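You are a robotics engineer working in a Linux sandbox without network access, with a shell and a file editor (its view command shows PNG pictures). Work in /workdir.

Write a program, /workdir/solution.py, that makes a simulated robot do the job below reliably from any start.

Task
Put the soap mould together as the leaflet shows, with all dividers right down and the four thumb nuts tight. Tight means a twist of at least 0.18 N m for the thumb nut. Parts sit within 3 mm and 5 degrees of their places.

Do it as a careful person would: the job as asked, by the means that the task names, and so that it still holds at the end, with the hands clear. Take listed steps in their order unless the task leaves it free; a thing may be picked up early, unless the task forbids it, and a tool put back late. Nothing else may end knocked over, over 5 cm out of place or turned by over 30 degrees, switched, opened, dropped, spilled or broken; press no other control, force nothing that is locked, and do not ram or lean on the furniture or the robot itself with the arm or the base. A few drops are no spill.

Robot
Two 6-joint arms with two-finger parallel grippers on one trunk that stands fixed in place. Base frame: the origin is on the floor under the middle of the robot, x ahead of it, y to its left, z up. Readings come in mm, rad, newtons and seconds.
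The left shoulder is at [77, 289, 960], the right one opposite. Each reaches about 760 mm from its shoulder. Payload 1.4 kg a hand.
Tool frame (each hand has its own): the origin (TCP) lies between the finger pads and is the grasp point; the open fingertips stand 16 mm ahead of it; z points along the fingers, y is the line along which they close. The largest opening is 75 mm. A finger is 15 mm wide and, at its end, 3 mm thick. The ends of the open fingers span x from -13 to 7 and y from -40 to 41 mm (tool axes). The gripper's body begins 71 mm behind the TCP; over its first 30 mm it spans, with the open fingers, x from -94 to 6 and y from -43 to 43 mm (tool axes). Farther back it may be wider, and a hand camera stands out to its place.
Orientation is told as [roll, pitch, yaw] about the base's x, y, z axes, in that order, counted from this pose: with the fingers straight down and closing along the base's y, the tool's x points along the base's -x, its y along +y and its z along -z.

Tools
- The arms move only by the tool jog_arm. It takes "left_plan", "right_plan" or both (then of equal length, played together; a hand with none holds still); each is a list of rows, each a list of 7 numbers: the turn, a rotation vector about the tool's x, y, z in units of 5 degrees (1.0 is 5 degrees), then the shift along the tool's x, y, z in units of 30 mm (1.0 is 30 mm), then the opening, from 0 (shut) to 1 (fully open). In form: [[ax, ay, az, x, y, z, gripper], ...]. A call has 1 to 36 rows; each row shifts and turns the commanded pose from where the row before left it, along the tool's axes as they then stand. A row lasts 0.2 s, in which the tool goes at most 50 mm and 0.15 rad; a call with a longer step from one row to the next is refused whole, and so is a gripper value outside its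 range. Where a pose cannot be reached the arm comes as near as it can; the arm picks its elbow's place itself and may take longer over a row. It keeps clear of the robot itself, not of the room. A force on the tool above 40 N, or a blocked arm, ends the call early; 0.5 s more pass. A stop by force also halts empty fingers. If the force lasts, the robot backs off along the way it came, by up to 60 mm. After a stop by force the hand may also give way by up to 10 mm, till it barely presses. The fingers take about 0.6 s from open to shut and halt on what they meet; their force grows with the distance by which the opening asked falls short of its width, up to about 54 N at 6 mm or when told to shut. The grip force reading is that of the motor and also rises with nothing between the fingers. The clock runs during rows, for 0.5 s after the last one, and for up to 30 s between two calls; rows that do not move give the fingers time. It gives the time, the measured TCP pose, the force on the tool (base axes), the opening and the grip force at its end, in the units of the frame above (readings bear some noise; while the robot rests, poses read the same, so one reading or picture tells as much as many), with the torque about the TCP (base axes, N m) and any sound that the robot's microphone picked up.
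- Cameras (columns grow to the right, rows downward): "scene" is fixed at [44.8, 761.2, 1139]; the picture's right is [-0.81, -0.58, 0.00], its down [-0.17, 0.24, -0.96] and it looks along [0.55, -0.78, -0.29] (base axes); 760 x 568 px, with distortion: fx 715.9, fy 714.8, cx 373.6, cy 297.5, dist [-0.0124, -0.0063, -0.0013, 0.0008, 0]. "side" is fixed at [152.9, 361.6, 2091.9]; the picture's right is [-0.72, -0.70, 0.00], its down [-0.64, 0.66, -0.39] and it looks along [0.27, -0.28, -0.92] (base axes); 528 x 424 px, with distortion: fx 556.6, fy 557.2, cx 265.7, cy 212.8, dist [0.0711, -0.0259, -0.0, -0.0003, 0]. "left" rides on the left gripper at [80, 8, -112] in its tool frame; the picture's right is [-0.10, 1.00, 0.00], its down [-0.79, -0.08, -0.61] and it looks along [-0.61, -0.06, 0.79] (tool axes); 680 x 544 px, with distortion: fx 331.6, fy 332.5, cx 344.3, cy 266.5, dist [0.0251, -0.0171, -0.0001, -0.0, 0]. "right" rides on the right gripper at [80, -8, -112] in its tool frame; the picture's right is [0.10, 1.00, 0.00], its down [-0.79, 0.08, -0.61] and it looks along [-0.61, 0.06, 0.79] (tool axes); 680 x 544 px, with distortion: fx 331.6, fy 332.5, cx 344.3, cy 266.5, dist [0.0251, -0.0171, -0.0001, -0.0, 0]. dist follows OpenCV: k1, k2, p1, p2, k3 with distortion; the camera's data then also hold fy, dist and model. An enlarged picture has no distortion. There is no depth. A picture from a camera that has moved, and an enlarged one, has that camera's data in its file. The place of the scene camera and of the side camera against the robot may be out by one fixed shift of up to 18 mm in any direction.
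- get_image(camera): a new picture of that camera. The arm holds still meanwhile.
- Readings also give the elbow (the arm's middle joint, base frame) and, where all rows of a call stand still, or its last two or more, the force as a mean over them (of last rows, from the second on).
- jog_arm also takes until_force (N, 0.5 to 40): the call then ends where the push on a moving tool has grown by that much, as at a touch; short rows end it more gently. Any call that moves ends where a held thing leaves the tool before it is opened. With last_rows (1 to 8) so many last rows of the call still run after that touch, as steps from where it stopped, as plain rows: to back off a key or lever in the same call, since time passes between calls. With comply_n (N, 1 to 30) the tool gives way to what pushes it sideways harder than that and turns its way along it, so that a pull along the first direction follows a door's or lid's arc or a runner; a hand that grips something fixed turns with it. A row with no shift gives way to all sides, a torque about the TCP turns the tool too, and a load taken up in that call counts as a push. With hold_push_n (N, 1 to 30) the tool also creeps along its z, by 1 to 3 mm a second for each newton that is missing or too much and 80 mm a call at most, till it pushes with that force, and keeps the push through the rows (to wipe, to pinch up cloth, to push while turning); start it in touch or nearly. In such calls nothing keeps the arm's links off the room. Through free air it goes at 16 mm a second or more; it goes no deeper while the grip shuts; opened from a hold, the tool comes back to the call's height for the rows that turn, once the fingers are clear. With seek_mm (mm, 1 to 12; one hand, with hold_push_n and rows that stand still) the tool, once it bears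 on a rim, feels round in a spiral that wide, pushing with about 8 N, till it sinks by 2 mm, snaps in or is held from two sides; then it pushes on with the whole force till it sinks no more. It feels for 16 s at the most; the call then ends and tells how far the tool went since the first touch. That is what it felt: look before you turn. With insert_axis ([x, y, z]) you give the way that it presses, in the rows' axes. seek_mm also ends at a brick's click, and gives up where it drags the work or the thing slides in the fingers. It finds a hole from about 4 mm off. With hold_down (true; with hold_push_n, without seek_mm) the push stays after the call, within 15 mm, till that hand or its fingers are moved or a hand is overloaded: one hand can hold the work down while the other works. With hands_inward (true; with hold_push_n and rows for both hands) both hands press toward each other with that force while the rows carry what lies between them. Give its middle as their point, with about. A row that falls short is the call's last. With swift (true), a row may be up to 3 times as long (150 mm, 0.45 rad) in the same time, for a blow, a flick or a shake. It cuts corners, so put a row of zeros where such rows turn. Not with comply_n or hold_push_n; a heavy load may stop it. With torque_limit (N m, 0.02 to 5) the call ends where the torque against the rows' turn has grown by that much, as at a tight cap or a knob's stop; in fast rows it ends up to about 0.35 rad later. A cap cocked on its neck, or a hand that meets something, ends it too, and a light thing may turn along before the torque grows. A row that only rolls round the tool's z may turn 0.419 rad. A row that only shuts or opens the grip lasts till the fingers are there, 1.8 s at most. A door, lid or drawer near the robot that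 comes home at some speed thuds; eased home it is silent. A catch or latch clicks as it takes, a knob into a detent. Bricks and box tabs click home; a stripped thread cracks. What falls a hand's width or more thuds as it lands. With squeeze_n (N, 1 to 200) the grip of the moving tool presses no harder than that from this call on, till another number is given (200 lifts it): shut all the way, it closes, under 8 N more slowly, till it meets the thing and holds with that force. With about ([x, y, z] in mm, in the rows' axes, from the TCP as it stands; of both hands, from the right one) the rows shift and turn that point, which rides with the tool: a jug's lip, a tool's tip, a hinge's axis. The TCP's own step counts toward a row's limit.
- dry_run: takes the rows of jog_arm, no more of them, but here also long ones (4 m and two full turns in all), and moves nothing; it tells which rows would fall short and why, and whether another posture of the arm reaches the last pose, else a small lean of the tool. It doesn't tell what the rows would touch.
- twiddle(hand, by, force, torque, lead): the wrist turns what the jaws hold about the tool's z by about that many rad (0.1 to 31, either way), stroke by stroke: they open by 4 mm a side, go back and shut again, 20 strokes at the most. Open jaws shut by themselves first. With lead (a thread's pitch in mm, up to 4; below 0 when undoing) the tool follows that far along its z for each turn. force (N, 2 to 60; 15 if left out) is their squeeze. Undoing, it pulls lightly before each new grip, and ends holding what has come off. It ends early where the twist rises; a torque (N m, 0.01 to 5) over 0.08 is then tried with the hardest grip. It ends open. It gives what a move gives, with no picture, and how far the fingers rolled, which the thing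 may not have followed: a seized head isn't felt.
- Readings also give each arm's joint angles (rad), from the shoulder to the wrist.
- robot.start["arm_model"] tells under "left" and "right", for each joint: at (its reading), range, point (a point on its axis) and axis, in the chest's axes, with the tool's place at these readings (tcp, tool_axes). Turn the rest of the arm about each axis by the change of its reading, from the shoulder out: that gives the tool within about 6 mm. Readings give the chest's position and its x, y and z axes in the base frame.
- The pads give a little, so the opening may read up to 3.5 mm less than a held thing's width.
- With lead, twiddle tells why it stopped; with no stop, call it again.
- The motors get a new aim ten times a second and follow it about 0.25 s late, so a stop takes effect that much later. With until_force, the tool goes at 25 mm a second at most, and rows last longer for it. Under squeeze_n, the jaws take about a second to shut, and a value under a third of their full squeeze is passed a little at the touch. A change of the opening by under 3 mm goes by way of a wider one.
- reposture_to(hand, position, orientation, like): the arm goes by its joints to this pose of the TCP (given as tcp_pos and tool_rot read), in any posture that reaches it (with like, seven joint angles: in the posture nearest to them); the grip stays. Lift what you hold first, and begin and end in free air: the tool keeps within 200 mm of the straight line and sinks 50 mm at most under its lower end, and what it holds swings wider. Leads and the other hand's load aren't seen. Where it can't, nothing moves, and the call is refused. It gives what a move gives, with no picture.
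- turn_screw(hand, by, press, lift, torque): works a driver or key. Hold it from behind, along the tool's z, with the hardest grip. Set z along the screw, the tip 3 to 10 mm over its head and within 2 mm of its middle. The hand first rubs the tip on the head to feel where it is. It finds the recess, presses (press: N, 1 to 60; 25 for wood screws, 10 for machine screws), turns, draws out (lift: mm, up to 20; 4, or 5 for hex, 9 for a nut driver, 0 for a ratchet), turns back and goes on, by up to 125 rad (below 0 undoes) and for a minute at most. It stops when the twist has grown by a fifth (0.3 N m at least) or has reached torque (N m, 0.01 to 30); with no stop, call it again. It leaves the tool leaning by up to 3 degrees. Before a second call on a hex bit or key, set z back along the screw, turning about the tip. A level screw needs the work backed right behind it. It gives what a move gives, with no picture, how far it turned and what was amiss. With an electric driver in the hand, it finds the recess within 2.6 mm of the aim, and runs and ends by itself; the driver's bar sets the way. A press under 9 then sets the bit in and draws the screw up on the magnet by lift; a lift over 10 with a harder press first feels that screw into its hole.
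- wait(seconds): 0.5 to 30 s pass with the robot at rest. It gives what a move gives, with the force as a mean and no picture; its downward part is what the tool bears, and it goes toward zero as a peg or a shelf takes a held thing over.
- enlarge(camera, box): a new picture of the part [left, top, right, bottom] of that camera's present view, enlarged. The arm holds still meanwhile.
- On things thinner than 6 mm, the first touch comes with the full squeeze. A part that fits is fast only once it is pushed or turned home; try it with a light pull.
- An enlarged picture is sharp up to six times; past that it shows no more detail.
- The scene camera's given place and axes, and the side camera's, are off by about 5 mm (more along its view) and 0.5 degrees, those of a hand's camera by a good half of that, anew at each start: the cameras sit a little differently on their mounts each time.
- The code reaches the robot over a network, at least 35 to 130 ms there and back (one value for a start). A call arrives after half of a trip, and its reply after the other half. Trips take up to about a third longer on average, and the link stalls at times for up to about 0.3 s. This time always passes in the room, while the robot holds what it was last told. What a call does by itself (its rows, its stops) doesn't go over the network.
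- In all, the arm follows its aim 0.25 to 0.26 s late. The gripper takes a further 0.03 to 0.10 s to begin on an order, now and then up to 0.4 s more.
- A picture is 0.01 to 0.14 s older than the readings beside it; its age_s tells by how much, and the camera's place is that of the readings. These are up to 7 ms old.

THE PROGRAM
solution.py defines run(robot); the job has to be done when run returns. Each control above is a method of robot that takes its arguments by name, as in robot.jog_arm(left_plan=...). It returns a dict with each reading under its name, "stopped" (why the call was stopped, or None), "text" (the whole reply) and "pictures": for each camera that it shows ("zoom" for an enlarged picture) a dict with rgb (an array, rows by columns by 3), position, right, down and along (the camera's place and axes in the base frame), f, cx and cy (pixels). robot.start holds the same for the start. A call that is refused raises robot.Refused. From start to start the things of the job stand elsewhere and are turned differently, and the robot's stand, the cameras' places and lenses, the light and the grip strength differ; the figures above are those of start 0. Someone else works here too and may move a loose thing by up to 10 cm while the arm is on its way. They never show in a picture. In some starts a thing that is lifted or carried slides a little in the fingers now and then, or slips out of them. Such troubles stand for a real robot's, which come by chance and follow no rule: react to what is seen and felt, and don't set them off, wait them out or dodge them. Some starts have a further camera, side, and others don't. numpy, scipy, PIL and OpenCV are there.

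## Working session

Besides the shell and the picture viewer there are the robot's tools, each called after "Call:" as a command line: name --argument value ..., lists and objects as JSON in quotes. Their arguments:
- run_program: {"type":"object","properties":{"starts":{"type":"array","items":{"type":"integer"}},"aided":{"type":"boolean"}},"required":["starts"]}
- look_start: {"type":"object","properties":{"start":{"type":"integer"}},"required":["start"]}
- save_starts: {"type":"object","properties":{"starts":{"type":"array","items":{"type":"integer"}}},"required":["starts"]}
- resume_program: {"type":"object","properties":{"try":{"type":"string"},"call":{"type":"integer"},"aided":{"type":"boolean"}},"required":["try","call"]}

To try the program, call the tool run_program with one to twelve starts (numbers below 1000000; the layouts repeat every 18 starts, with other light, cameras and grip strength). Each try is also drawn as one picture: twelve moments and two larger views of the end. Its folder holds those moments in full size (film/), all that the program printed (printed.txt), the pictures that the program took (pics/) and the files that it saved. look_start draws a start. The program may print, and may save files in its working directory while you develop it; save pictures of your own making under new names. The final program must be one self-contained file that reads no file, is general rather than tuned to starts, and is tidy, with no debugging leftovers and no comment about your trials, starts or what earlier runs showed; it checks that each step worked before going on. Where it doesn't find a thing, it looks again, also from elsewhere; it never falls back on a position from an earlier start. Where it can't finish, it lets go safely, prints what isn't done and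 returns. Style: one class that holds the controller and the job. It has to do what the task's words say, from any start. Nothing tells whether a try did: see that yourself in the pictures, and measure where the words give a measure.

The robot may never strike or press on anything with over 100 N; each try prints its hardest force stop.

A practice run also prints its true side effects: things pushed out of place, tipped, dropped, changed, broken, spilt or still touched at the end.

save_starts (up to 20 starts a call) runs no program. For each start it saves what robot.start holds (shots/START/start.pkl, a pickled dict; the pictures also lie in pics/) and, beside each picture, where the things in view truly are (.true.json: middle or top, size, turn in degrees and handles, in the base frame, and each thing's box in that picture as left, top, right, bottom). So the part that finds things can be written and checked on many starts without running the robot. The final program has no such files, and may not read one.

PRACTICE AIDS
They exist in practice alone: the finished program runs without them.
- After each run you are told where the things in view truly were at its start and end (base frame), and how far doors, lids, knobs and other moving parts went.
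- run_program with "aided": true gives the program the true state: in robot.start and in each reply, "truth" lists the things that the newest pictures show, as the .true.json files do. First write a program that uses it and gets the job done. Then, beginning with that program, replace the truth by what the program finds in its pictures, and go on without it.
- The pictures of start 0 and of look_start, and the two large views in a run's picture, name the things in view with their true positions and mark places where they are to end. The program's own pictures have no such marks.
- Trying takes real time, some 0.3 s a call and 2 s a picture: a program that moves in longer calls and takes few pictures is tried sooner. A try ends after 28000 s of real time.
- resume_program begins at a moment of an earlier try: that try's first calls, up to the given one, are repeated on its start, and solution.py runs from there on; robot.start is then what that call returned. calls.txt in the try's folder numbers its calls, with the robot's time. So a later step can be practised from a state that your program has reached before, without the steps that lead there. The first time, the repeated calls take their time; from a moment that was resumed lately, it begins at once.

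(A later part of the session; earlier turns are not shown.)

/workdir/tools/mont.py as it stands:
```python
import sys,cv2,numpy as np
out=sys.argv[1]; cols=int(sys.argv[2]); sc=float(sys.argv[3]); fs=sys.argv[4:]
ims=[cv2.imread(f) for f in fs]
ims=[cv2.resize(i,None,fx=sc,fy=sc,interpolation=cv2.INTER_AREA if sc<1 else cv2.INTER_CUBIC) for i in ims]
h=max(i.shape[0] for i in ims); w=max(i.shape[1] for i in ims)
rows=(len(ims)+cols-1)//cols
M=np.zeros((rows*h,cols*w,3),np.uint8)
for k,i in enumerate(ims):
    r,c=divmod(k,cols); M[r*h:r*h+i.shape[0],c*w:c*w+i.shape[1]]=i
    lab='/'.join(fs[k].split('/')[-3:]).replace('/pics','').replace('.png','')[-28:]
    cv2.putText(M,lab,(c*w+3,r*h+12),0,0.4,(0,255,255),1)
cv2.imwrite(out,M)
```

View /workdir/runs/018_start2/film.png

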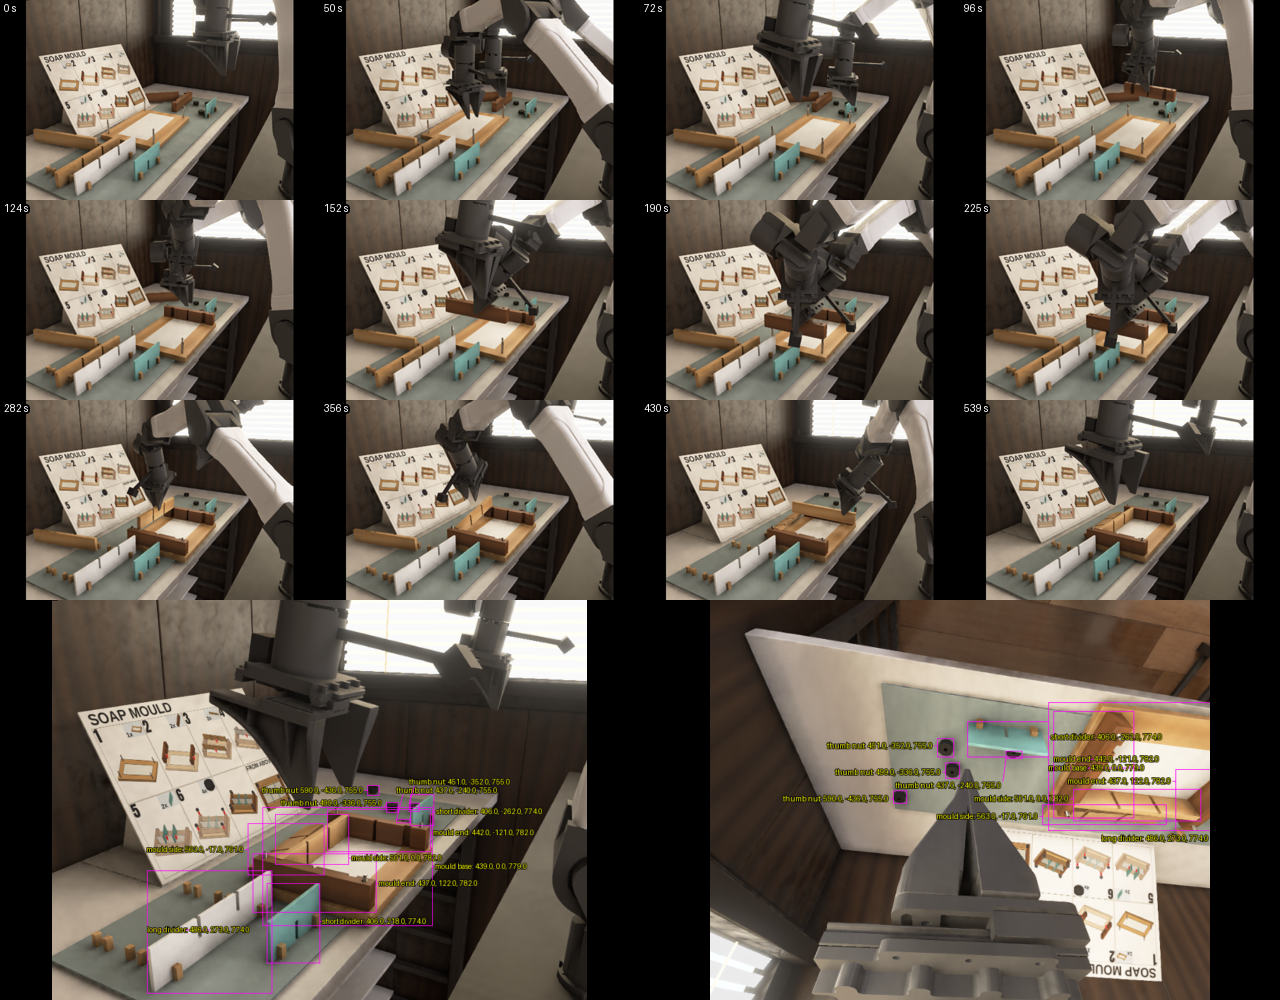

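```bash
cd /workdir/runs/018_start2 && python3 ../../tools/mont.py ../../v/m.jpg 2 1 o0037_l.jpg o0038_r.jpg o0076_l.jpg o0077_r.jpg; python3 -c "
import cv2;print(cv2.imread('o0037_l.jpg').shape)"
```

```text
(545, 680, 3)
```

View /workdir/v/m.jpg

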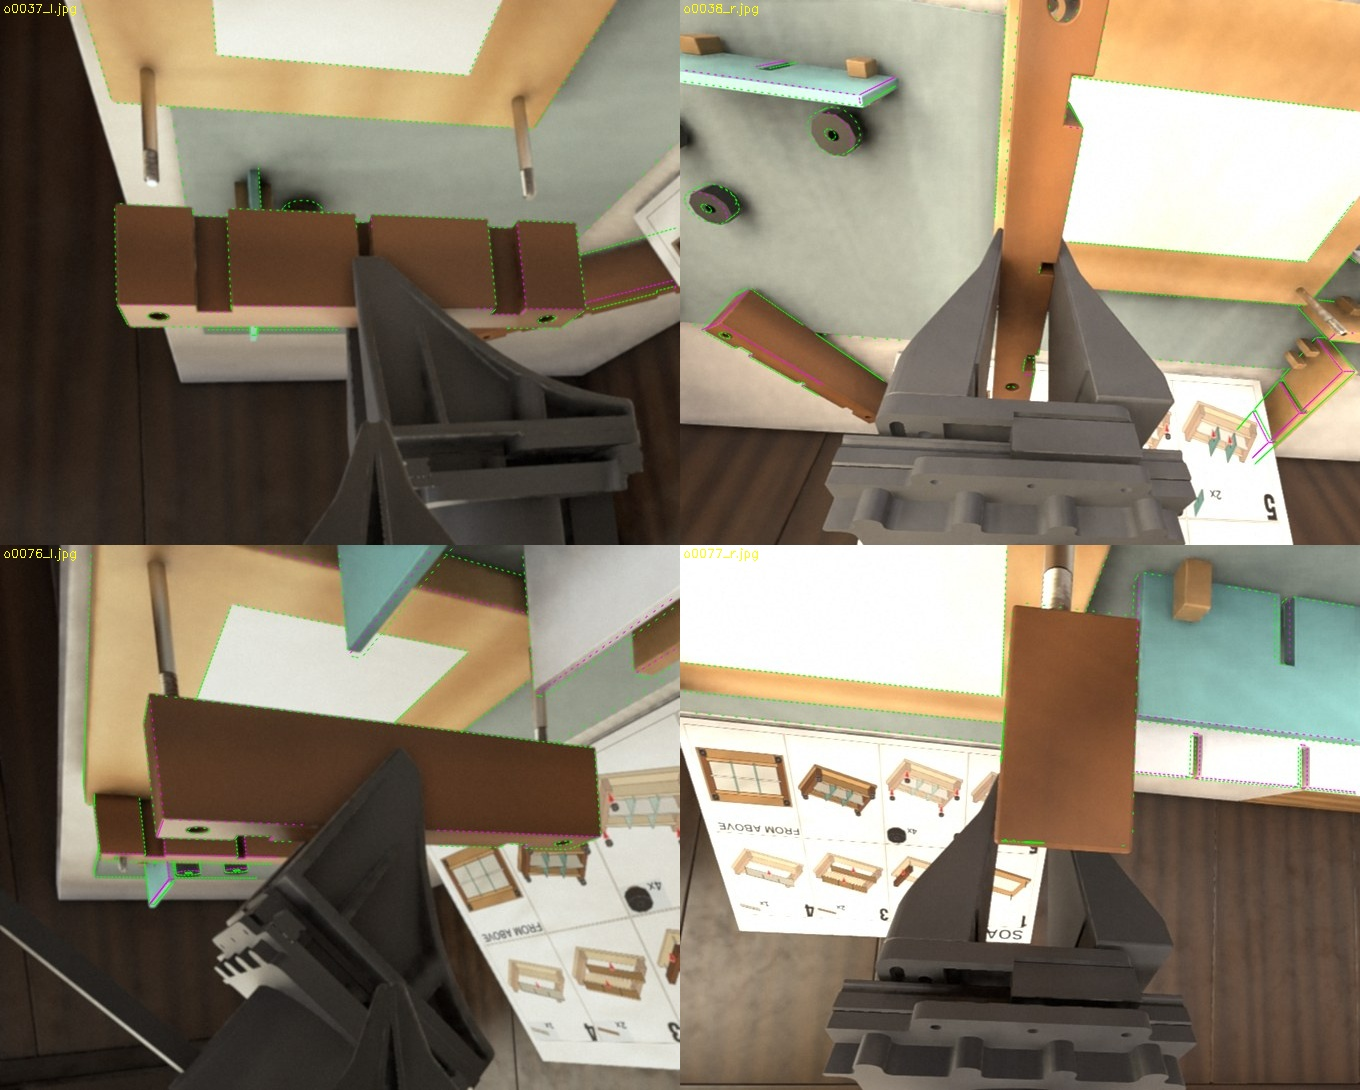

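```bash
cd /workdir && cat tools/off.py | head -60; cat runs/018_start2/pics/040_zoom.json; ls runs/018_start2/*.pkl | tr '\n' ' '; ls -la runs/018_start2/state0040.pkl; du -sh runs/018_start2
```

```text
# offline helpers
import sys;sys.path.insert(0,'/workdir/tools')
from core import *
import pickle,json,glob,time
np.set_printoptions(suppress=True,linewidth=200,precision=2)
KIND={'mould base':'base','mould end':'end','mould side':'side','long divider':'long divider','short divider':'short divider','thumb nut':'nut','mould kit board':'board'}
def truth(s):
    th={}
    for f in glob.glob(f'/workdir/shots/{s%18}/pics/*.true.json'):
        for t in json.load(open(f))['things']: th[(t['name'],tuple(t['centre']))]=t
    out=[]
    for k in sorted(th):
        t=th[k]
        if t['name'] not in KIND: continue
        kind=KIND[t['name']];p=np.array(t['centre']);p[2]={'base':761.5,'board':746}.get(kind,p[2])
        out.append((kind,frame(p,turn(Z,np.radians(t['yaw'])+np.pi*(kind in('end','side')))),t['tilt']))
    return sorted(out,key=lambda t:(t[0]!='board',t[0]!='base'))
def pic(f):
    j=json.load(open(f[:-4]+'.json'));j['rgb']=cv2.imread(f)[:,:,::-1].copy();return j
def survey(s):
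    run=sorted(glob.glob(f'/workdir/runs/0[01][09]_start{s}'))[-1]
    L=pickle.load(open(run+'/log.pkl','rb'));fs=sorted(glob.glob(run+'/pics/*zoom.png'));out=[]
    for e in L:
        if e['kind']=='jog': last=e['r']
        else: out.append((e['cam'],last,pic(fs.pop(0))))
    return Record(start=pickle.load(open(f'/workdir/shots/{s}/start.pkl','rb'))),out
def draw(a,v,sc=1,parts=None,mask=True):
    im=cv2.resize(v.rgb[:,:,::-1],None,fx=sc,fy=sc,interpolation=cv2.INTER_CUBIC if sc>1 else cv2.INTER_AREA);so=a.solids()
    for b in parts or [p for p in a.parts if p.known]:
        s=a.edges_in(v,b,so)
        if s is None: continue
        for p,t,k in zip((s.spots+.5)*sc-.5,s.tangents,s.bold): cv2.line(im,tuple(((p-t)*16).astype(int).tolist()),tuple(((p+t)*16).astype(int).tolist()),(0,255,0) if k else(255,0,255),1,cv2.LINE_AA,4)
    if mask: cv2.drawContours(im,[(c*sc).astype(int) for c in cv2.findContours(v.blocked,cv2.RETR_LIST,cv2.CHAIN_APPROX_SIMPLE)[0]],-1,(0,0,255),1)
    return im
def sheet(ims,cols,out):
    h=max(i.shape[0] for i in ims);w=max(i.shape[1] for i in ims);M=np.zeros((-(-len(ims)//cols)*h,cols*w,3),np.uint8)
    for k,i in enumerate(ims): r,c=divmod(k,cols);M[r*h:r*h+i.shape[0],c*w:c*w+i.shape[1]]=i
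    cv2.imwrite(out,M)
runs/018_start2/follows.pkl runs/018_start2/state0012.pkl runs/018_start2/state0025.pkl runs/018_start2/state0031.pkl runs/018_start2/state0040.pkl runs/018_start2/state0043.pkl runs/018_start2/state0060.pkl runs/018_start2/state0066.pkl runs/018_start2/state0067.pkl runs/018_start2/state0076.pkl runs/018_start2/state0089.pkl runs/018_start2/state0102.pkl runs/018_start2/state0115.pkl runs/018_start2/state0130.pkl runs/018_start2/state0144.pkl runs/018_start2/state0150.pkl runs/018_start2/state0159.pkl runs/018_start2/state0172.pkl runs/018_start2/state0185.pkl runs/018_start2/state0197.pkl runs/018_start2/state0205.pkl runs/018_start2/state0214.pkl runs/018_start2/state0228.pkl runs/018_start2/state0233.pkl runs/018_start2/state0245.pkl runs/018_start2/state0251.pkl runs/018_start2/state0261.pkl runs/018_start2/state0263.pkl runs/018_start2/state0269.pkl runs/018_start2/state0281.pkl runs/018_start2/state0287.pkl runs/018_start2/state0303.pkl runs/018_start2/state0304.pkl runs/018_start2/state0305.pkl runs/018_start2/state0306.pkl runs/018_start2/state0307.pkl runs/018_start2/state0308.pkl runs/018_start2/state0309.pkl runs/018_start2/state0310.pkl runs/018_start2/state0311.pkl runs/018_start2/state0312.pkl runs/018_start2/state0313.pkl runs/018_start2/state0314.pkl runs/018_start2/state0315.pkl runs/018_start2/state0316.pkl runs/018_start2/state0317.pkl runs/018_start2/state0318.pkl runs/018_start2/state0319.pkl runs/018_start2/state0320.pkl runs/018_start2/state0321.pkl runs/018_start2/state0322.pkl -rw-r--r-- 1 agent agent 190525 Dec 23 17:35 runs/018_start2/state0040.pkl
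70M	runs/018_start2cat: runs/018_start2/pics/040_zoom.json: No such file or directory
```

```bash
cd /workdir && grep -v 'trials\|found\|flipped\|^   [a-z]\|saved step\|shove' runs/018_start2/log.txt | cut -c1-200 | sed -n '150,290p'
```

```text
148 251.6   go l 10 [  3  -9  19 -12   3   0] [ 17  14  29 -50   2  16] [-1.4 -1.1 -0.6]
149 252.5 gripped 11.2 [ 0.48  1.64 -1.77  0.   -0.   -0.  ]
150 254.6   go l 6 [ 1 -2  2 -2  1 -1] [  0  -7 -22  29   0   0] [ 0.2 -0.3  0.4]
151 259.0   go l 16 [-4  1 23 -4  0  1] [ 206   95  -62 -134   23  231] [-2.3  4.  -6.6]
152 262.9   go r 15 [ 0  0 11 -6 -1  2] [ 253   29  112 -410 -119  -42] [-1.6 -0.6 -3.5]
153 262.9 look right si 0.65/158 ba 0.98/118 SHAKEN side table
153 262.9 seen right [[-9.9, 2.3, 76.1], [-9.8, 0.2, 79.0]] [-1.94  0.03 -1.07  0.    0.    0.  ]
154 262.9 look left si 0.60/67 ba 0.91/166 en 0.51/131 SHAKEN side end table
154 262.9 seen left [[-7.9, 0.4, 73.9], [-7.8, 0.5, 80.0]] [-2.24  0.17 -1.96  0.01  0.02 -0.  ]
155 267.1   go l 11 [  3   7  17 -11   1   6] [  0  -2  44 -42   0   0] [-2.7  0.1 -8. ]
155 267.1 lowered 53.0 [[-2.7, -2.1, 60.4], [-2.7, -0.9, 62.3]]
156 267.1 look right si 0.79/156 ba 0.99/117 SHAKEN side table
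156 267.1 seen right [[-6.7, -0.0, 61.5], [-6.7, 1.3, 60.2]] [-2.98  0.62 -2.4   0.    0.    0.  ]
157 267.1 look left si 0.61/68 ba 0.94/174 en 0.55/112 SHAKEN side end table
157 267.1 seen left [[-4.0, -2.3, 59.7], [-4.0, -0.3, 61.4]] [-3.19  0.15 -2.41  0.01  0.02 -0.  ]
158 272.4   go l 16 [ 3  3 14 -7  8  0] [  0   3  36 -39   0   0] [-2.   1.1 -5.2]
158 272.4 lowered 34.0 [[-1.6, -2.5, 38.4], [-1.6, -2.2, 41.1]]
159 272.4 look right si 0.89/147 ba 1.00/69
159 272.4 seen right [[-2.9, -1.7, 40.3], [-2.9, -2.3, 39.5]] [-3.43  0.16 -2.37  0.01  0.    0.  ]
159 saved caught
160 272.4 look left si 0.63/66 ba 0.91/174 en 0.57/98
160 272.4 seen left [[-2.7, -2.6, 40.6], [-2.7, -2.2, 39.7]] [-3.43  0.02 -2.36  0.01  0.   -0.01]
172 282.2 look right si 0.76/145 ba 1.00/71 SHAKEN side table
172 282.2 seen right [[-3.3, -1.1, 40.7], [-3.2, -1.1, 40.3]] [-5.52 -0.99 -1.38  0.    0.02 -0.  ]
172 saved caught
173 282.2 look left si 0.59/67 ba 0.92/175 en 0.60/94 SHAKEN side end table
173 282.2 seen left [[-5.9, -3.0, 39.9], [-5.9, -2.8, 41.1]] [-5.59 -0.21 -1.63  0.01  0.02 -0.  ]
185 292.2 look right si 0.90/147 ba 0.99/74 en 0.35/13 SHAKEN base end table
185 292.2 seen right [[-2.1, -0.6, 40.7], [-2.1, -0.6, 40.4]] [-5.92 -0.41 -1.54  0.    0.02 -0.  ]
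185 saved caught
186 292.2 look left si 0.63/67 ba 0.94/175 en 0.59/90 SHAKEN side end table
186 292.2 seen left [[-5.4, -2.6, 40.9], [-5.4, -2.0, 38.3]] [-5.93 -0.06 -2.72  0.01  0.01 -0.01]
197 301.0 look right si 0.89/146 ba 0.99/80 en 0.44/21 SHAKEN side base end table
197 301.0 seen right [[19.4, 13.8, 42.9], [20.2, 13.5, 24.1]] [-3.5   1.19 -2.45  0.01  0.01 -0.  ]
197 saved caught
198 301.0 look left si 0.70/66 ba 0.91/223 en 0.67/62 SHAKEN side end table
198 301.0 seen left [[20.0, 12.4, 42.1], [20.7, 11.7, 24.3]] [-3.63  0.02 -2.33  0.01  0.01 -0.01]
203 305.0 look right si 0.78/143 ba 0.99/80 en 0.41/18
203 305.0 seen right [[19.3, 13.3, 42.9], [20.5, 12.0, 20.2]] [-3.11  0.3  -2.22  0.01 -0.01 -0.  ]
204 308.3   go l 8 [ 3 -5  2 -7  1  9] [  0  -2 -23  24   0   0] [ 0.3 -2.2  2.1]
204 308.3 lowered 53.0 [[0.9, 1.2, 50.6], [1.0, 3.0, 49.6]]
204 308.3 SETBACK the side does not go in
205 310.1   go l 5 [-1 -3  7 -6 -1  0] [  0   5 -47  42   0   0] [ 0.3  0.1 -0.3]
205 saved setback
206 311.6   go l 3 [  3  -3 -11   6   0   3] [  0  -3  12 -12   0   2] [ 0.2 -1.8  4.5]
207 316.2   go r 19 [ 1 -2 -2  1 -2  4] [ -43  262 -335  230  -91 -242] [-0.3  0.7  1.6]
208 316.2 look right si 0.84/78 ba 1.00/118
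208 316.2 seen right [[2.0, -0.3, 67.0], [2.0, -0.0, 63.9]] [-0.59 -0.05 -1.73 -0.   -0.01  0.  ]
209 316.2 look left si 0.63/66 ba 0.96/174 en 0.59/113
209 316.2 seen left [[1.1, -0.9, 65.4], [1.1, 0.2, 64.7]] [-1.39 -0.16 -1.58 -0.    0.   -0.  ]
210 319.4   go l 7 [ -4   1 -13  13   1  -1] [  0   0  18 -18   0   0] [1.2 2.  2.5]
210 319.4 lowered 53.0 [[-0.1, 0.2, 50.3], [-0.1, -0.0, 50.8]]
211 319.4 look right si 0.71/67 ba 0.95/136
211 319.4 seen right [[0.2, -0.3, 50.5], [0.2, -0.5, 51.1]] [-1.35 -0.21 -1.54  0.    0.   -0.  ]
212 319.4 look left si 0.62/66 ba 0.94/169 en 0.72/101
212 319.4 seen left [[0.5, -0.4, 50.5], [0.5, -0.8, 50.7]] [-1.36 -0.22 -1.52 -0.    0.   -0.  ]
213 323.4   go l 11 [-1  4  9 -9 -4  1] [  0   4  21 -25   0   0] [-0.7  0.1 -4.2]
213 323.4 lowered 34.0 [[-0.4, -0.8, 38.4], [-0.4, -0.6, 38.5]]
214 323.4 look right si 0.61/63 ba 0.94/126
214 323.4 seen right [[-0.4, -0.6, 38.3], [-0.4, -1.4, 38.9]] [-1.37 -0.34 -1.48 -0.    0.    0.  ]
214 saved caught
215 323.4 look left si 0.63/66 ba 0.95/171 en 0.74/96
215 323.4 seen left [[-0.3, -1.5, 38.9], [-0.3, -2.1, 39.4]] [-1.37 -0.38 -1.48 -0.01  0.   -0.  ]
220 327.9 look right si 0.61/63 ba 0.96/133
220 327.9 seen right [[0.8, 0.8, 37.7], [0.8, 0.6, 37.6]] [-1.32 -0.46 -1.43 -0.01  0.   -0.  ]
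221 331.9   go l 12 [  5  61  44 -57  12   1] [  0  16  32 -48   0   0] [ -6.3   3.  -42. ]
221 331.9 lowered -5 [[-6.6, -5.9, 33.4], [-6.4, -5.0, 41.1]]
222 331.9 look right si 0.66/63 ba 0.95/116
222 331.9 seen right [[-6.2, -5.3, 32.5], [-6.0, -5.2, 42.6]] [-1.18 -0.49 -1.26 -0.01  0.02  0.  ]
223 336.2   go l 13 [-1 44 23 17 19 12] [  0  24  41 -65   0   0] [-13.5  12.  -30.2]
223 336.2 lowered -12 [[-13.0, -18.5, 13.0], [-12.5, -15.6, 26.8]]
224 336.2 look right si 0.89/56 ba 1.00/78 SHAKEN side table
224 336.2 seen right [[-11.7, -15.5, 9.9], [-10.6, -17.7, 32.0]] [ 0.78 -0.31 -0.13  0.    0.05  0.02]
226 339.7   go l 6 [  1  -4   9 -11  -4   7] [ -8 -22   0  24  -2  -8] [-0.5 -1.4 -0.3]
227 339.7 look left ba 0.94/221 en 0.65/82 si 0.38/113 nu 0.69/24 SHAKEN end side nut table
227 339.7 released [[-11.7, -15.6, 9.7], [-10.6, -17.3, 31.9]] [ -7.67 -14.58  20.69  -0.05   0.1    0.01]
227 339.7 SETBACK the side does not sit right
228 342.4   go l 6 [-1  3 -2 -1 -1  0] [  0   0 -32  32   0   0] [ 0.8 -0.  -0.5]
228 saved setback
228 342.4 plan side left True 0.9 0.0 [0. 0. 7.] -0.6283185307179586
229 347.5   go r 18 [1 1 6 9 4 7] [-186 -237  245   80  207  298] [-3.5  0.2 -1.8]
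230 350.7   go l 11 [ 1  6 -1 -3 -6 -5] [ -27   37  117 -192  -73    2] [-0.  -1.2 -1.9]
231 350.7 look left ba 0.92/194 en 0.74/138 si 0.43/113 sh 0.64/57 nu 0.70/23 SHAKEN end side short divider nut table
232 350.7 look left ba 0.94/194 en 0.65/161 sh 0.63/57 nu 0.52/35
232 350.7 SETBACK the side is not where it was
233 356.3   go l 4 [ 0  3  1 -1  0  0] [ 0 -3 -8 11  0  0] [-0.1  0.3 -1.8]
233 saved setback
234 361.1   go l 20 [ 2  0  4 -5  4  4] [  67 -275   96  239  301  552] [ 0.4 -0.3 -1. ]
234 361.1   go r 15 [ 0  1 -8  7  3  2] [ 305  110 -180   41   44  183] [ 0.1 -0.3  1.7]
235 361.1 look left ba 0.75/306 nu 0.58/31 SHAKEN end nut table
236 361.1 look right ba 0.79/307 si 0.74/168 nu 0.70/31
237 365.5   go l 10 [ 2  3  7 -6 -2  5] [ -37    4  104 -137  -27  199] [-0.7 -1.  -2.7]
237 365.5   go r 10 [ 1 -1  2  5 -2  1] [ -37    4  100 -133  -28  199] [-1.9 -0.  -0.5]
238 365.5 look left ba 0.78/310 en 0.73/122 SHAKEN end table
239 365.5 look right ba 0.81/312 si 0.72/187
240 370.5   go l 15 [ 1 -2 12 -7  3  3] [-289   34 -133   94   -1 -393] [-0.7 -0.2 -2.5]
240 370.5   go r 16 [ 4 -3 -7  8  8  2] [-260   29 -122   89   -1 -354] [-0.8  0.5  2.6]
241 370.5 look left ba 0.60/34 SHAKEN base end table
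242 370.5 look right ba 0.62/41 SHAKEN base nut table
243 374.0   go l 8 [ 0  1  4 -6 -2  1] [-40 -36  76  94  -5  94] [ 0.6 -0.1 -1.5]
243 374.0   go r 8 [ 8  4  0 12  5  7] [-39 -37  71  99  -3  94] [-2.1  2.1 -0.3]
244 374.0 look left bo 0.63/108 ba 0.66/73
245 374.0 look right ba 0.76/73
245 374.0 plan side left True 2.5 0.0 [-76.  -0.  -7.] 0.6283185307179586
246 382.8   go r 9 [3 5 4 4 2 4] [  89  -85   72  -87    4 -163] [-1.5  0.8 -2. ]
247 387.6   go l 20 [ 0  8 -2 -6  4 -2] [ 226  325 -160 -428   98    3] [ 0.9  0.7 -3.1]
248 387.6 look left 
249 390.8   go l 11 [ 0  9 -2  1  1  9] [ -7  75 -70  -7  -2 -10] [-0.9  0.  -4.4]
250 391.9 gripped 11.2 [-2.81 -2.48 -4.05  0.   -0.01  0.01]
251 393.9   go l 6 [ 0  1 -4  1  0  0] [  0 -12 -15  26   0   0] [ 0.8 -0.1  0.8]
253 402.8   go l 27 [ -2   2   1  -7 -16   1] [  76  166   86  -79 -434 -765] [ 0.3 -1.8 -0.1]
254 406.6   go r 15 [  0   4 -12  -3  -1   3] [ 284  179  -87 -278  -78  -34] [2.8 2.1 2.8]
255 406.6 look right si 0.86/158 ba 0.60/129 en 0.36/26
255 406.6 seen right [[1.8, 0.1, 69.4], [2.0, -1.7, 61.7]] [-1.3   0.15 -4.48 -0.   -0.02  0.01]
256 406.6 look left si 0.47/81 ba 0.89/208 en 0.65/117 SHAKEN side end table
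256 406.6 seen left [[1.5, -0.8, 68.4], [1.6, -0.7, 62.3]] [-0.82  0.33 -5.25 -0.   -0.01 -0.01]
257 410.8   go l 8 [ 2  2  2 -4 -8 -1] [  0   5  10 -15   0   0] [-0.6 -2.2 -0.7]
257 410.8 lowered 53.0 [[0.3, 0.4, 54.5], [0.3, 0.5, 53.0]]
258 410.8 look right si 0.88/158 ba 0.99/74 en 0.52/19
258 410.8 seen right [[0.0, 1.7, 54.9], [0.1, 0.1, 52.2]] [-0.93  0.49 -5.27  0.   -0.02  0.  ]
259 410.8 look left si 0.48/81 ba 0.90/193 en 0.57/106 SHAKEN side end table
259 410.8 seen left [[-0.3, 0.7, 54.5], [-0.3, 1.9, 52.1]] [-0.77  0.47 -5.47  0.   -0.01 -0.01]
260 414.9   go l 13 [  0   3  10 -15  -4   0] [  0  11  17 -28   0   0] [ 0.1 -0.4 -3.3]
260 414.9 lowered 34.0 [[0.6, 0.1, 37.4], [0.6, 0.2, 36.5]]
261 414.9 look right si 0.93/153 ba 1.00/72 en 0.35/18
261 414.9 seen right [[0.6, 1.2, 38.3], [0.6, -0.9, 36.1]] [-0.79  0.49 -5.32  0.01 -0.02  0.  ]
261 saved caught
262 414.9 look left si 0.46/80 ba 0.90/179 en 0.63/85 en 0.72/101
262 414.9 seen left [[0.4, 0.1, 38.4], [0.4, 0.9, 36.1]] [-0.79  0.59 -5.32  0.   -0.02 -0.01]
262 414.9 SETBACK the side has turned in the fingers
263 417.9   go l 6 [  0  -7  14 -20   2   1] [  0  -8 -25  33   0   0] [ 1.1 -0.1 -0.1]
263 saved setback
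264 421.7   go r 15 [ 6  4  2 12  7  7] [-285 -175   83  281   77   38] [-3.2  1.  -1.5]
265 430.2   go l 34 [ -8   0  -5  -3 -12  -8] [ 231  242  112 -397  390  710] [ 2.5 -0.5  0.7]
266 432.7   go l 8 [ 3  1 10 -6 -3  1] [  0  18   9 -29  -3  -2] [-2.9  0.9 -3.3]
268 435.7   go l 6 [ 1  1  1 -3  6 -2] [ 14 -24   1  31   5  15] [ 0.6  0.2 -0.1]
269 435.7 look left ba 0.76/261 nu 0.63/38 SHAKEN board end long divider nut table
270 440.7   go l 17 [-1 -1  3 -4 -2 -5] [-223 -223  -81  338 -212 -316] [ 0.3  0.2 -0.7]
270 440.7   go r 15 [  3   4 -14  10   5   4] [ 308  111 -182   43   46  185] [0.3 0.5 2.3]
271 440.7 look left ba 0.83/239 nu 0.58/33 SHAKEN side nut table
272 440.7 look right ba 0.88/281 si 0.71/165
```

```bash
cd /workdir && grep -v 'trials\|found\|flipped\|^   [a-z]\|saved step\|shove\|  go ' runs/018_start14/log.txt | cut -c1-170 | sed -n '7,175p'
```

```text
14 44.4 look left ba 0.96/284
16 50.5 look right ba 0.75/175 lo 0.62/29
19 58.7 studs 5.5 5.5
24 66.4 look left bo 0.72/33 ba 0.97/284
25 66.4 look right bo 0.63/40 ba 0.68/205
25 66.4 plan end right True 0.0 0.0 [0. 0. 7.] 0.0
28 76.2 look right ba 0.91/55
30 80.6 gripped 21.8 [ 2.08  2.38  2.69 -0.01  0.01  0.  ]
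34 93.6 look left en 0.74/153 ba 0.98/148 SLID [0 0 5 0 0 0]
34 93.6 seen left [[7.4, 3.2, 91.6], [7.4, 2.4, 85.9]] [ 2.23 -0.11  4.7  -0.01 -0.01  0.  ]
35 93.6 look right en 0.90/83 ba 0.95/270
35 93.6 seen right [[7.4, 2.3, 91.2], [7.5, 1.0, 85.3]] [ 2.94  0.17  4.15 -0.   -0.01  0.  ]
36 98.0 lowered 62.5 [[2.8, 3.2, 67.3], [2.8, 3.5, 65.0]]
37 98.0 look left en 0.80/152 ba 0.97/148
37 98.0 seen left [[2.3, 2.2, 66.8], [2.3, 2.6, 64.8]] [ 2.96 -0.19  4.15 -0.01 -0.01  0.  ]
38 98.0 look right en 0.90/81 ba 0.94/245
38 98.0 seen right [[2.4, 1.6, 66.5], [2.4, 2.1, 64.6]] [ 3.    0.17  4.16 -0.   -0.01  0.  ]
39 102.7 lowered 43.5 [[0.4, 0.3, 43.9], [0.4, 0.3, 43.4]]
40 102.7 look left en 0.81/150 ba 0.98/148
40 102.7 seen left [[0.4, 0.8, 43.8], [0.4, 0.9, 43.3]] [ 2.99  0.39  4.04 -0.   -0.01  0.  ]
41 106.8 lowered -5 [[-0.4, -1.0, -0.2], [-0.4, -0.9, -0.2]]
42 106.8 look left en 0.82/129 ba 0.98/83
42 106.8 seen left [[-0.1, -0.3, 0.1], [-0.1, -0.3, 0.5]] [ 3.08  0.41  4.29  0.   -0.01  0.  ]
45 110.5 look right ba 0.96/236
45 110.5 released [[-0.1, -0.5, -0.4], [-0.1, -0.6, 0.1]] [-0.05 -0.65 -0.16  0.    0.    0.  ]
45 110.5 plan end right False 2.6 0.0 [ 0. -0. -7.] -0.8377580409572782
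48 121.7 look right  SHAKEN board end table
50 126.2 gripped 21.5 [ 0.51  0.31  0.32 -0.    0.01  0.  ]
56 141.5 look right ba 0.91/188 SHAKEN side short divider table
56 141.5 plan end left True 0.0 0.0 [ 0. -0. -7.] 0.0
59 155.2 look left ba 0.97/163 nu 0.70/23 SHAKEN nut table
61 159.5 gripped 21.8 [-0.76  0.25  0.43  0.   -0.    0.01]
65 173.5 look right en 0.92/157 ba 0.97/143
65 173.5 seen right [[-0.7, -1.0, 83.0], [-0.7, -0.9, 84.2]] [ 0.09  0.32  2.04 -0.   -0.   -0.  ]
66 173.5 look left en 0.88/94 ba 0.98/239
66 173.5 seen left [[-0.8, -1.2, 82.7], [-0.8, -1.9, 83.8]] [ 0.21  0.9   2.02  0.   -0.01 -0.  ]
67 176.9 lowered 62.5 [[-1.0, -0.4, 62.6], [-1.0, -1.0, 62.6]]
68 176.9 look right en 0.94/153 ba 0.97/141
68 176.9 seen right [[-0.7, -0.2, 62.9], [-0.7, -1.3, 62.8]] [ 0.23  0.84  2.04  0.   -0.01  0.  ]
69 176.9 look left en 0.87/80 ba 0.98/223
69 176.9 seen left [[-0.7, -1.0, 62.5], [-0.7, -1.6, 62.6]] [ 0.21  1.04  2.03  0.01 -0.01 -0.  ]
70 180.6 lowered 43.5 [[0.6, -0.7, 48.4], [0.6, -1.1, 48.8]]
71 180.6 look right en 0.96/152 ba 0.97/140
71 180.6 seen right [[0.9, -0.4, 48.8], [0.9, -1.0, 49.1]] [ 0.41  1.16  2.23  0.01 -0.01  0.  ]
71 saved caught
72 180.6 look left en 0.91/74 ba 0.98/208
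72 180.6 seen left [[1.1, -0.6, 48.7], [1.1, -1.3, 49.2]] [ 0.43  0.88  2.2   0.01 -0.01  0.  ]
78 185.4 look right en 0.96/152 ba 0.96/138
78 185.4 seen right [[-1.3, 2.0, 45.2], [-1.3, 1.2, 46.3]] [ 0.55  0.84  2.31  0.01 -0.01  0.  ]
79 189.1 lowered -5 [[1.0, -0.7, 0.5], [1.0, -0.5, -0.1]]
80 189.1 look right en 0.94/134 ba 0.97/71
80 189.1 seen right [[0.8, 0.0, 0.6], [0.8, 0.1, 0.2]] [ 0.47  0.99  2.4   0.01 -0.01  0.  ]
83 192.5 look left ba 0.98/225
83 192.5 released [[0.8, -0.2, 0.0], [0.8, -0.4, -0.3]] [ 0.77 -0.42 -0.13  0.01 -0.    0.  ]
83 192.5 plan side left True 0.6 0.0 [0. 0. 7.] -0.20943951023931956
86 203.9 look left ba 0.80/28 SHAKEN base end long divider short divider table
88 208.2 gripped 11.2 [ 5.   -0.15 -1.29 -0.    0.   -0.  ]
92 220.1 look right si 0.77/164 ba 0.98/121 SHAKEN end table
92 220.1 seen right [[-5.2, 2.9, 76.8], [-5.2, 4.2, 74.1]] [-4.83  0.01 -0.01 -0.   -0.02 -0.01]
93 220.1 look left si 0.77/55 ba 0.88/178
93 220.1 seen left [[-5.0, 3.0, 76.6], [-5.0, 4.3, 74.5]] [-5.33  0.52 -0.25 -0.   -0.01 -0.01]
94 224.8 lowered 53.0 [[0.2, 1.1, 54.7], [0.2, 1.1, 54.2]]
95 224.8 look right si 0.88/162 ba 0.99/119 SHAKEN side table
95 224.8 seen right [[-3.0, 2.8, 54.6], [-3.0, 1.8, 54.6]] [-8.16  1.08 -0.25  0.   -0.01 -0.  ]
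96 224.8 look left si 0.83/57 ba 0.99/172 SHAKEN side end table
96 224.8 seen left [[1.3, -0.1, 52.3], [1.3, -1.7, 54.4]] [-6.66  0.58 -0.92 -0.   -0.   -0.  ]
97 228.8 lowered 34.0 [[1.7, -0.5, 33.2], [1.7, -1.8, 33.8]]
98 228.8 look right si 0.95/154 ba 0.97/119
98 228.8 seen right [[-0.6, 0.9, 34.3], [-0.6, -0.6, 32.7]] [-7.22  0.57 -0.93  0.01 -0.01  0.  ]
99 232.2 lowered -5 [[-1.7, -1.9, -0.4], [-1.7, -1.7, 0.7]]
100 232.2 look right si 0.95/136 ba 0.95/69 en 0.75/66
100 232.2 seen right [[-1.2, -2.4, 0.2], [-1.2, -1.2, 0.6]] [-7.07  0.6  -0.79  0.01 -0.01 -0.  ]
103 235.5 look left bo 0.74/22 ba 0.96/162 en 0.66/83
103 235.5 released [[-0.9, -2.7, -0.1], [-0.8, -1.6, 0.1]] [-1.51 -1.38 -0.01 -0.    0.   -0.01]
103 235.5 SETBACK the side does not sit right
104 saved setback
104 238.0 plan side left True 0.3 0.0 [0. 0. 7.] -0.20943951023931956
107 245.3 look left ba 0.96/160 en 0.74/84 SHAKEN end table
109 249.6 gripped 11.5 [ 0.48 -0.4   1.41  0.    0.   -0.  ]
113 259.2 look right si 0.93/164 ba 0.97/122
113 259.2 seen right [[0.1, 2.3, 75.2], [0.1, 0.8, 75.1]] [-2.51  0.36  1.73  0.   -0.    0.01]
114 259.2 look left si 0.84/55 ba 0.98/180 SHAKEN side table
114 259.2 seen left [[0.2, 0.6, 73.0], [0.3, 0.9, 76.1]] [-1.97  0.57  1.42  0.    0.01 -0.  ]
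115 262.9 lowered 53.0 [[0.6, -1.2, 54.6], [0.6, -2.7, 55.7]]
116 262.9 look right si 0.75/159 ba 0.95/122
116 262.9 seen right [[0.5, -0.2, 55.2], [0.5, -2.4, 55.6]] [-2.04  0.55  1.44 -0.    0.01  0.  ]
117 262.9 look left si 0.87/56 ba 0.98/167
117 262.9 seen left [[0.7, -0.6, 55.0], [0.7, -2.5, 55.5]] [-1.99  0.46  1.4   0.    0.01  0.  ]
118 267.5 lowered 34.0 [[0.1, -1.0, 34.8], [0.1, -0.4, 35.5]]
119 267.5 look right si 0.95/157 ba 0.96/122
119 267.5 seen right [[0.1, -0.8, 36.0], [0.1, -0.3, 34.8]] [-2.12  0.55  1.56  0.01  0.    0.  ]
120 270.8 lowered -5 [[-1.0, -1.8, -0.4], [-1.0, -1.9, 0.9]]
121 270.8 look right si 0.94/137 ba 0.94/72
121 270.8 seen right [[-0.7, -2.5, -0.4], [-0.7, -0.8, 1.1]] [-1.99  0.58  1.66  0.01  0.   -0.01]
124 274.2 look left ba 0.97/154 SHAKEN end table
124 274.2 released [[-1.2, -2.4, -0.6], [-1.2, -0.4, 1.0]] [-0.37 -1.04  0.16 -0.    0.01 -0.01]
124 274.2 plan side left True 0.4 0.0 [0. 0. 7.] 0.20943951023931956
128 290.3 look left 
130 294.8 gripped 11.2 [-2.41  0.18  0.95  0.    0.   -0.  ]
135 311.7 look right si 0.96/81 ba 0.94/152
135 311.7 seen right [[-4.7, -1.3, 68.3], [-4.7, -3.8, 68.1]] [-0.45 -0.17 -2.66 -0.   -0.    0.  ]
136 311.7 look left si 0.67/61 ba 0.92/207 SHAKEN side side table
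136 311.7 seen left [[-5.1, 0.0, 70.9], [-5.1, 0.2, 67.5]] [-0.98  1.   -1.64  0.06 -0.02 -0.  ]
137 315.1 lowered 53.0 [[-0.3, -1.6, 53.6], [-0.3, -1.6, 52.7]]
138 315.1 look right si 0.96/82 ba 0.93/155 SHAKEN side table
138 315.1 seen right [[0.8, -4.0, 51.9], [0.8, -6.0, 53.4]] [-0.29 -0.49 -2.11  0.01 -0.01 -0.  ]
139 315.1 look left si 0.90/61 ba 0.92/194 SHAKEN side table
139 315.1 seen left [[0.2, -5.0, 53.2], [0.2, -4.9, 52.3]] [-0.59 -0.32 -2.12 -0.01 -0.02 -0.  ]
140 319.2 lowered 34.0 [[-3.4, -1.6, 36.0], [-3.4, -3.4, 37.8]]
141 319.2 look right si 0.94/71 ba 0.74/146
141 319.2 seen right [[-3.1, 0.4, 35.5], [-3.1, -3.7, 39.0]] [-0.61 -0.12 -1.94  0.   -0.01  0.  ]
141 saved caught
142 319.2 look left si 0.87/64 ba 0.88/148
142 319.2 seen left [[-3.4, -0.5, 36.0], [-3.4, -2.7, 39.4]] [-0.62 -0.31 -1.95 -0.01 -0.01 -0.  ]
154 328.9 look right si 0.90/70 ba 0.66/155
154 328.9 seen right [[-2.0, -0.1, 33.8], [-2.0, -3.2, 39.3]] [-0.74 -0.83 -2.06 -0.01  0.    0.  ]
154 saved caught
155 328.9 look left si 0.70/64 ba 0.87/149
155 328.9 seen left [[-2.9, -0.3, 33.4], [-2.8, -3.0, 39.3]] [-0.75 -0.73 -2.06 -0.01  0.    0.  ]
165 337.3 look right si 0.96/70 ba 0.94/155
165 337.3 seen right [[0.6, 1.6, 34.0], [0.6, 0.6, 38.8]] [-0.76 -0.93 -2.27 -0.    0.01  0.  ]
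165 saved caught
166 337.3 look left si 0.76/63 ba 0.86/126
166 337.3 seen left [[0.8, 0.5, 33.7], [0.9, 1.1, 38.6]] [-0.77 -0.63 -2.27 -0.    0.01  0.  ]
168 338.8 look right si 0.88/68 ba 0.88/107
168 338.8 seen right [[-1.3, -0.1, 29.2], [-1.2, -1.7, 36.7]] [-0.63 -0.25 -2.21 -0.    0.01  0.01]
169 342.1 lowered -5 [[3.1, -1.4, 1.4], [3.2, -2.0, -2.6]]
170 342.1 look right si 0.92/42 ba 0.99/72
170 342.1 seen right [[3.3, -1.8, 0.8], [3.3, -0.7, -1.5]] [-0.56 -0.02 -2.17 -0.01  0.02  0.  ]
173 345.4 look left ba 0.78/168
173 345.4 released [[3.0, -1.3, 0.5], [3.0, -0.5, -1.6]] [ 2.1  -0.6  -0.53  0.01 -0.01 -0.01]
173 345.4 SETBACK the side does not sit right
174 saved setback
174 347.7 plan side left True 0.0 0.0 [0. 0. 7.] 0.0
177 354.7 look left ba 0.82/209
179 358.8 gripped 11.2 [ 2.16  0.26  0.54 -0.    0.   -0.  ]
183 369.8 look right si 0.92/130 ba 0.92/182 SHAKEN end table
183 369.8 seen right [[1.7, 1.7, 71.1], [1.7, -0.0, 71.7]] [4.05 0.02 1.07 0.   0.01 0.  ]
184 369.8 look left si 0.78/51 ba 0.94/204
184 369.8 seen left [[1.7, 1.2, 71.1], [1.7, 0.2, 71.7]] [ 2.69  0.24  0.85 -0.    0.01  0.01]
185 373.2 lowered 53.0 [[-1.7, 0.2, 51.9], [-1.7, 1.0, 52.1]]
186 373.2 look right si 0.94/130 ba 0.88/120
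186 373.2 seen right [[-2.0, -1.0, 51.5], [-2.0, 0.1, 51.9]] [ 2.62 -0.11  0.78 -0.01  0.01  0.  ]
187 373.2 look left si 0.68/51 ba 0.92/198
187 373.2 seen left [[-2.2, -0.9, 51.5], [-2.1, 0.2, 51.9]] [ 2.75  0.25  0.81 -0.    0.    0.  ]
188 376.8 lowered 34.0 [[-1.5, 1.1, 38.4], [-1.5, 0.4, 38.5]]
189 376.8 look right si 0.95/129 ba 0.89/110
189 376.8 seen right [[-1.4, 0.9, 38.6], [-1.4, 0.4, 38.8]] [ 2.54  0.05  1.04 -0.01  0.01  0.  ]
189 saved caught
190 376.8 look left si 0.76/51 ba 0.89/187 en 0.75/55
190 376.8 seen left [[-1.5, 1.4, 38.7], [-1.5, -0.2, 38.9]] [ 2.55  0.12  1.05 -0.    0.01  0.01]
194 379.8 look right si 0.94/128 ba 0.88/105
194 379.8 seen right [[1.4, -0.5, 35.1], [1.4, -1.0, 33.6]] [ 2.97  0.06  0.71 -0.01  0.01  0.  ]
195 383.2 lowered -5 [[3.5, -1.2, 1.2], [3.5, -2.1, -0.8]]
196 383.2 look right si 0.92/94 ba 0.83/66
196 383.2 seen right [[3.5, -0.9, 1.2], [3.5, -1.4, 0.5]] [ 2.84  0.27  1.12 -0.    0.01  0.  ]
199 386.5 look left ba 0.82/189 en 0.74/83
199 386.5 released [[3.3, -0.8, 1.2], [3.3, -1.0, 0.4]] [ 2.59 -0.75  0.79  0.01 -0.   -0.  ]
199 386.5 SETBACK the side does not sit right
200 saved setback
200 388.8 plan side left True 0.0 0.0 [0. 0. 7.] 0.0
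203 397.2 look left ba 0.84/209 si 0.73/136
205 401.4 gripped 11.5 [-0.37  0.23 -0.82 -0.   -0.01  0.  ]
209 412.4 look right si 0.93/132 ba 0.94/180
209 412.4 seen right [[-4.0, 2.1, 65.0], [-3.9, 0.7, 68.3]] [ 0.33 -0.04 -1.61  0.    0.01  0.  ]
210 412.4 look left si 0.78/54 ba 0.95/203 si 0.71/138
210 412.4 seen left [[-4.0, 2.0, 65.1], [-4.0, 0.6, 68.3]] [-0.32 -0.12 -1.79 -0.01  0.01  0.01]
211 415.7 lowered 53.0 [[-3.2, -0.1, 50.4], [-3.2, -1.4, 51.8]]
212 415.7 look right si 0.94/132 ba 0.90/118
```

```bash
cd /workdir && ls runs/018_start2/pics | tr '\n' ' ' | cut -c1-1500; echo; ls runs/018_start2/pics | wc -l; grep -c enlarge runs/018_start2/calls.txt; cat runs/018_start2/pics/002_zoom.json
```

```text
000_left.json 000_left.png 000_right.json 000_right.png 000_scene.json 000_scene.png 000_side.json 000_side.png 002_zoom.json 002_zoom.png 003_zoom.json 003_zoom.png 006_zoom.json 006_zoom.png 007_zoom.json 007_zoom.png 010_zoom.json 010_zoom.png 011_zoom.json 011_zoom.png 013_zoom.json 013_zoom.png 014_zoom.json 014_zoom.png 017_zoom.json 017_zoom.png 020_zoom.json 020_zoom.png 030_zoom.json 030_zoom.png 031_zoom.json 031_zoom.png 036_zoom.json 036_zoom.png 044_zoom.json 044_zoom.png 045_zoom.json 045_zoom.png 048_zoom.json 048_zoom.png 049_zoom.json 049_zoom.png 052_zoom.json 052_zoom.png 053_zoom.json 053_zoom.png 055_zoom.json 055_zoom.png 056_zoom.json 056_zoom.png 066_zoom.json 066_zoom.png 069_zoom.json 069_zoom.png 071_zoom.json 071_zoom.png 075_zoom.json 075_zoom.png 079_zoom.json 079_zoom.png 088_zoom.json 088_zoom.png 089_zoom.json 089_zoom.png 092_zoom.json 092_zoom.png 093_zoom.json 093_zoom.png 095_zoom.json 095_zoom.png 096_zoom.json 096_zoom.png 109_zoom.json 109_zoom.png 110_zoom.json 110_zoom.png 123_zoom.json 123_zoom.png 124_zoom.json 124_zoom.png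 137_zoom.json 137_zoom.png 138_zoom.json 138_zoom.png 151_zoom.json 151_zoom.png 157_zoom.json 157_zoom.png 158_zoom.json 158_zoom.png 160_zoom.json 160_zoom.png 161_zoom.json 161_zoom.png 164_zoom.json 164_zoom.png 166_zoom.json 166_zoom.png 169_zoom.json 169_zoom.png 173_zoom.json 173_zoom.png 180_zoom.json 180_zoom.png 181_zoom.json 181_zoom.png 183_zoom.json 183_zoom.png 184_zoom.json 184_zoom.png 187_zoom.js

218
105
{"position": [229.5, 165.2, 1127.3], "right": [0.3515, 0.9358, 0.0236], "down": [0.5632, -0.2315, 0.7932], "along": [0.7478, -0.2656, -0.6084], "f": 328.4, "cx": 344.6, "cy": 266.6, "age_s": 0.037}
```

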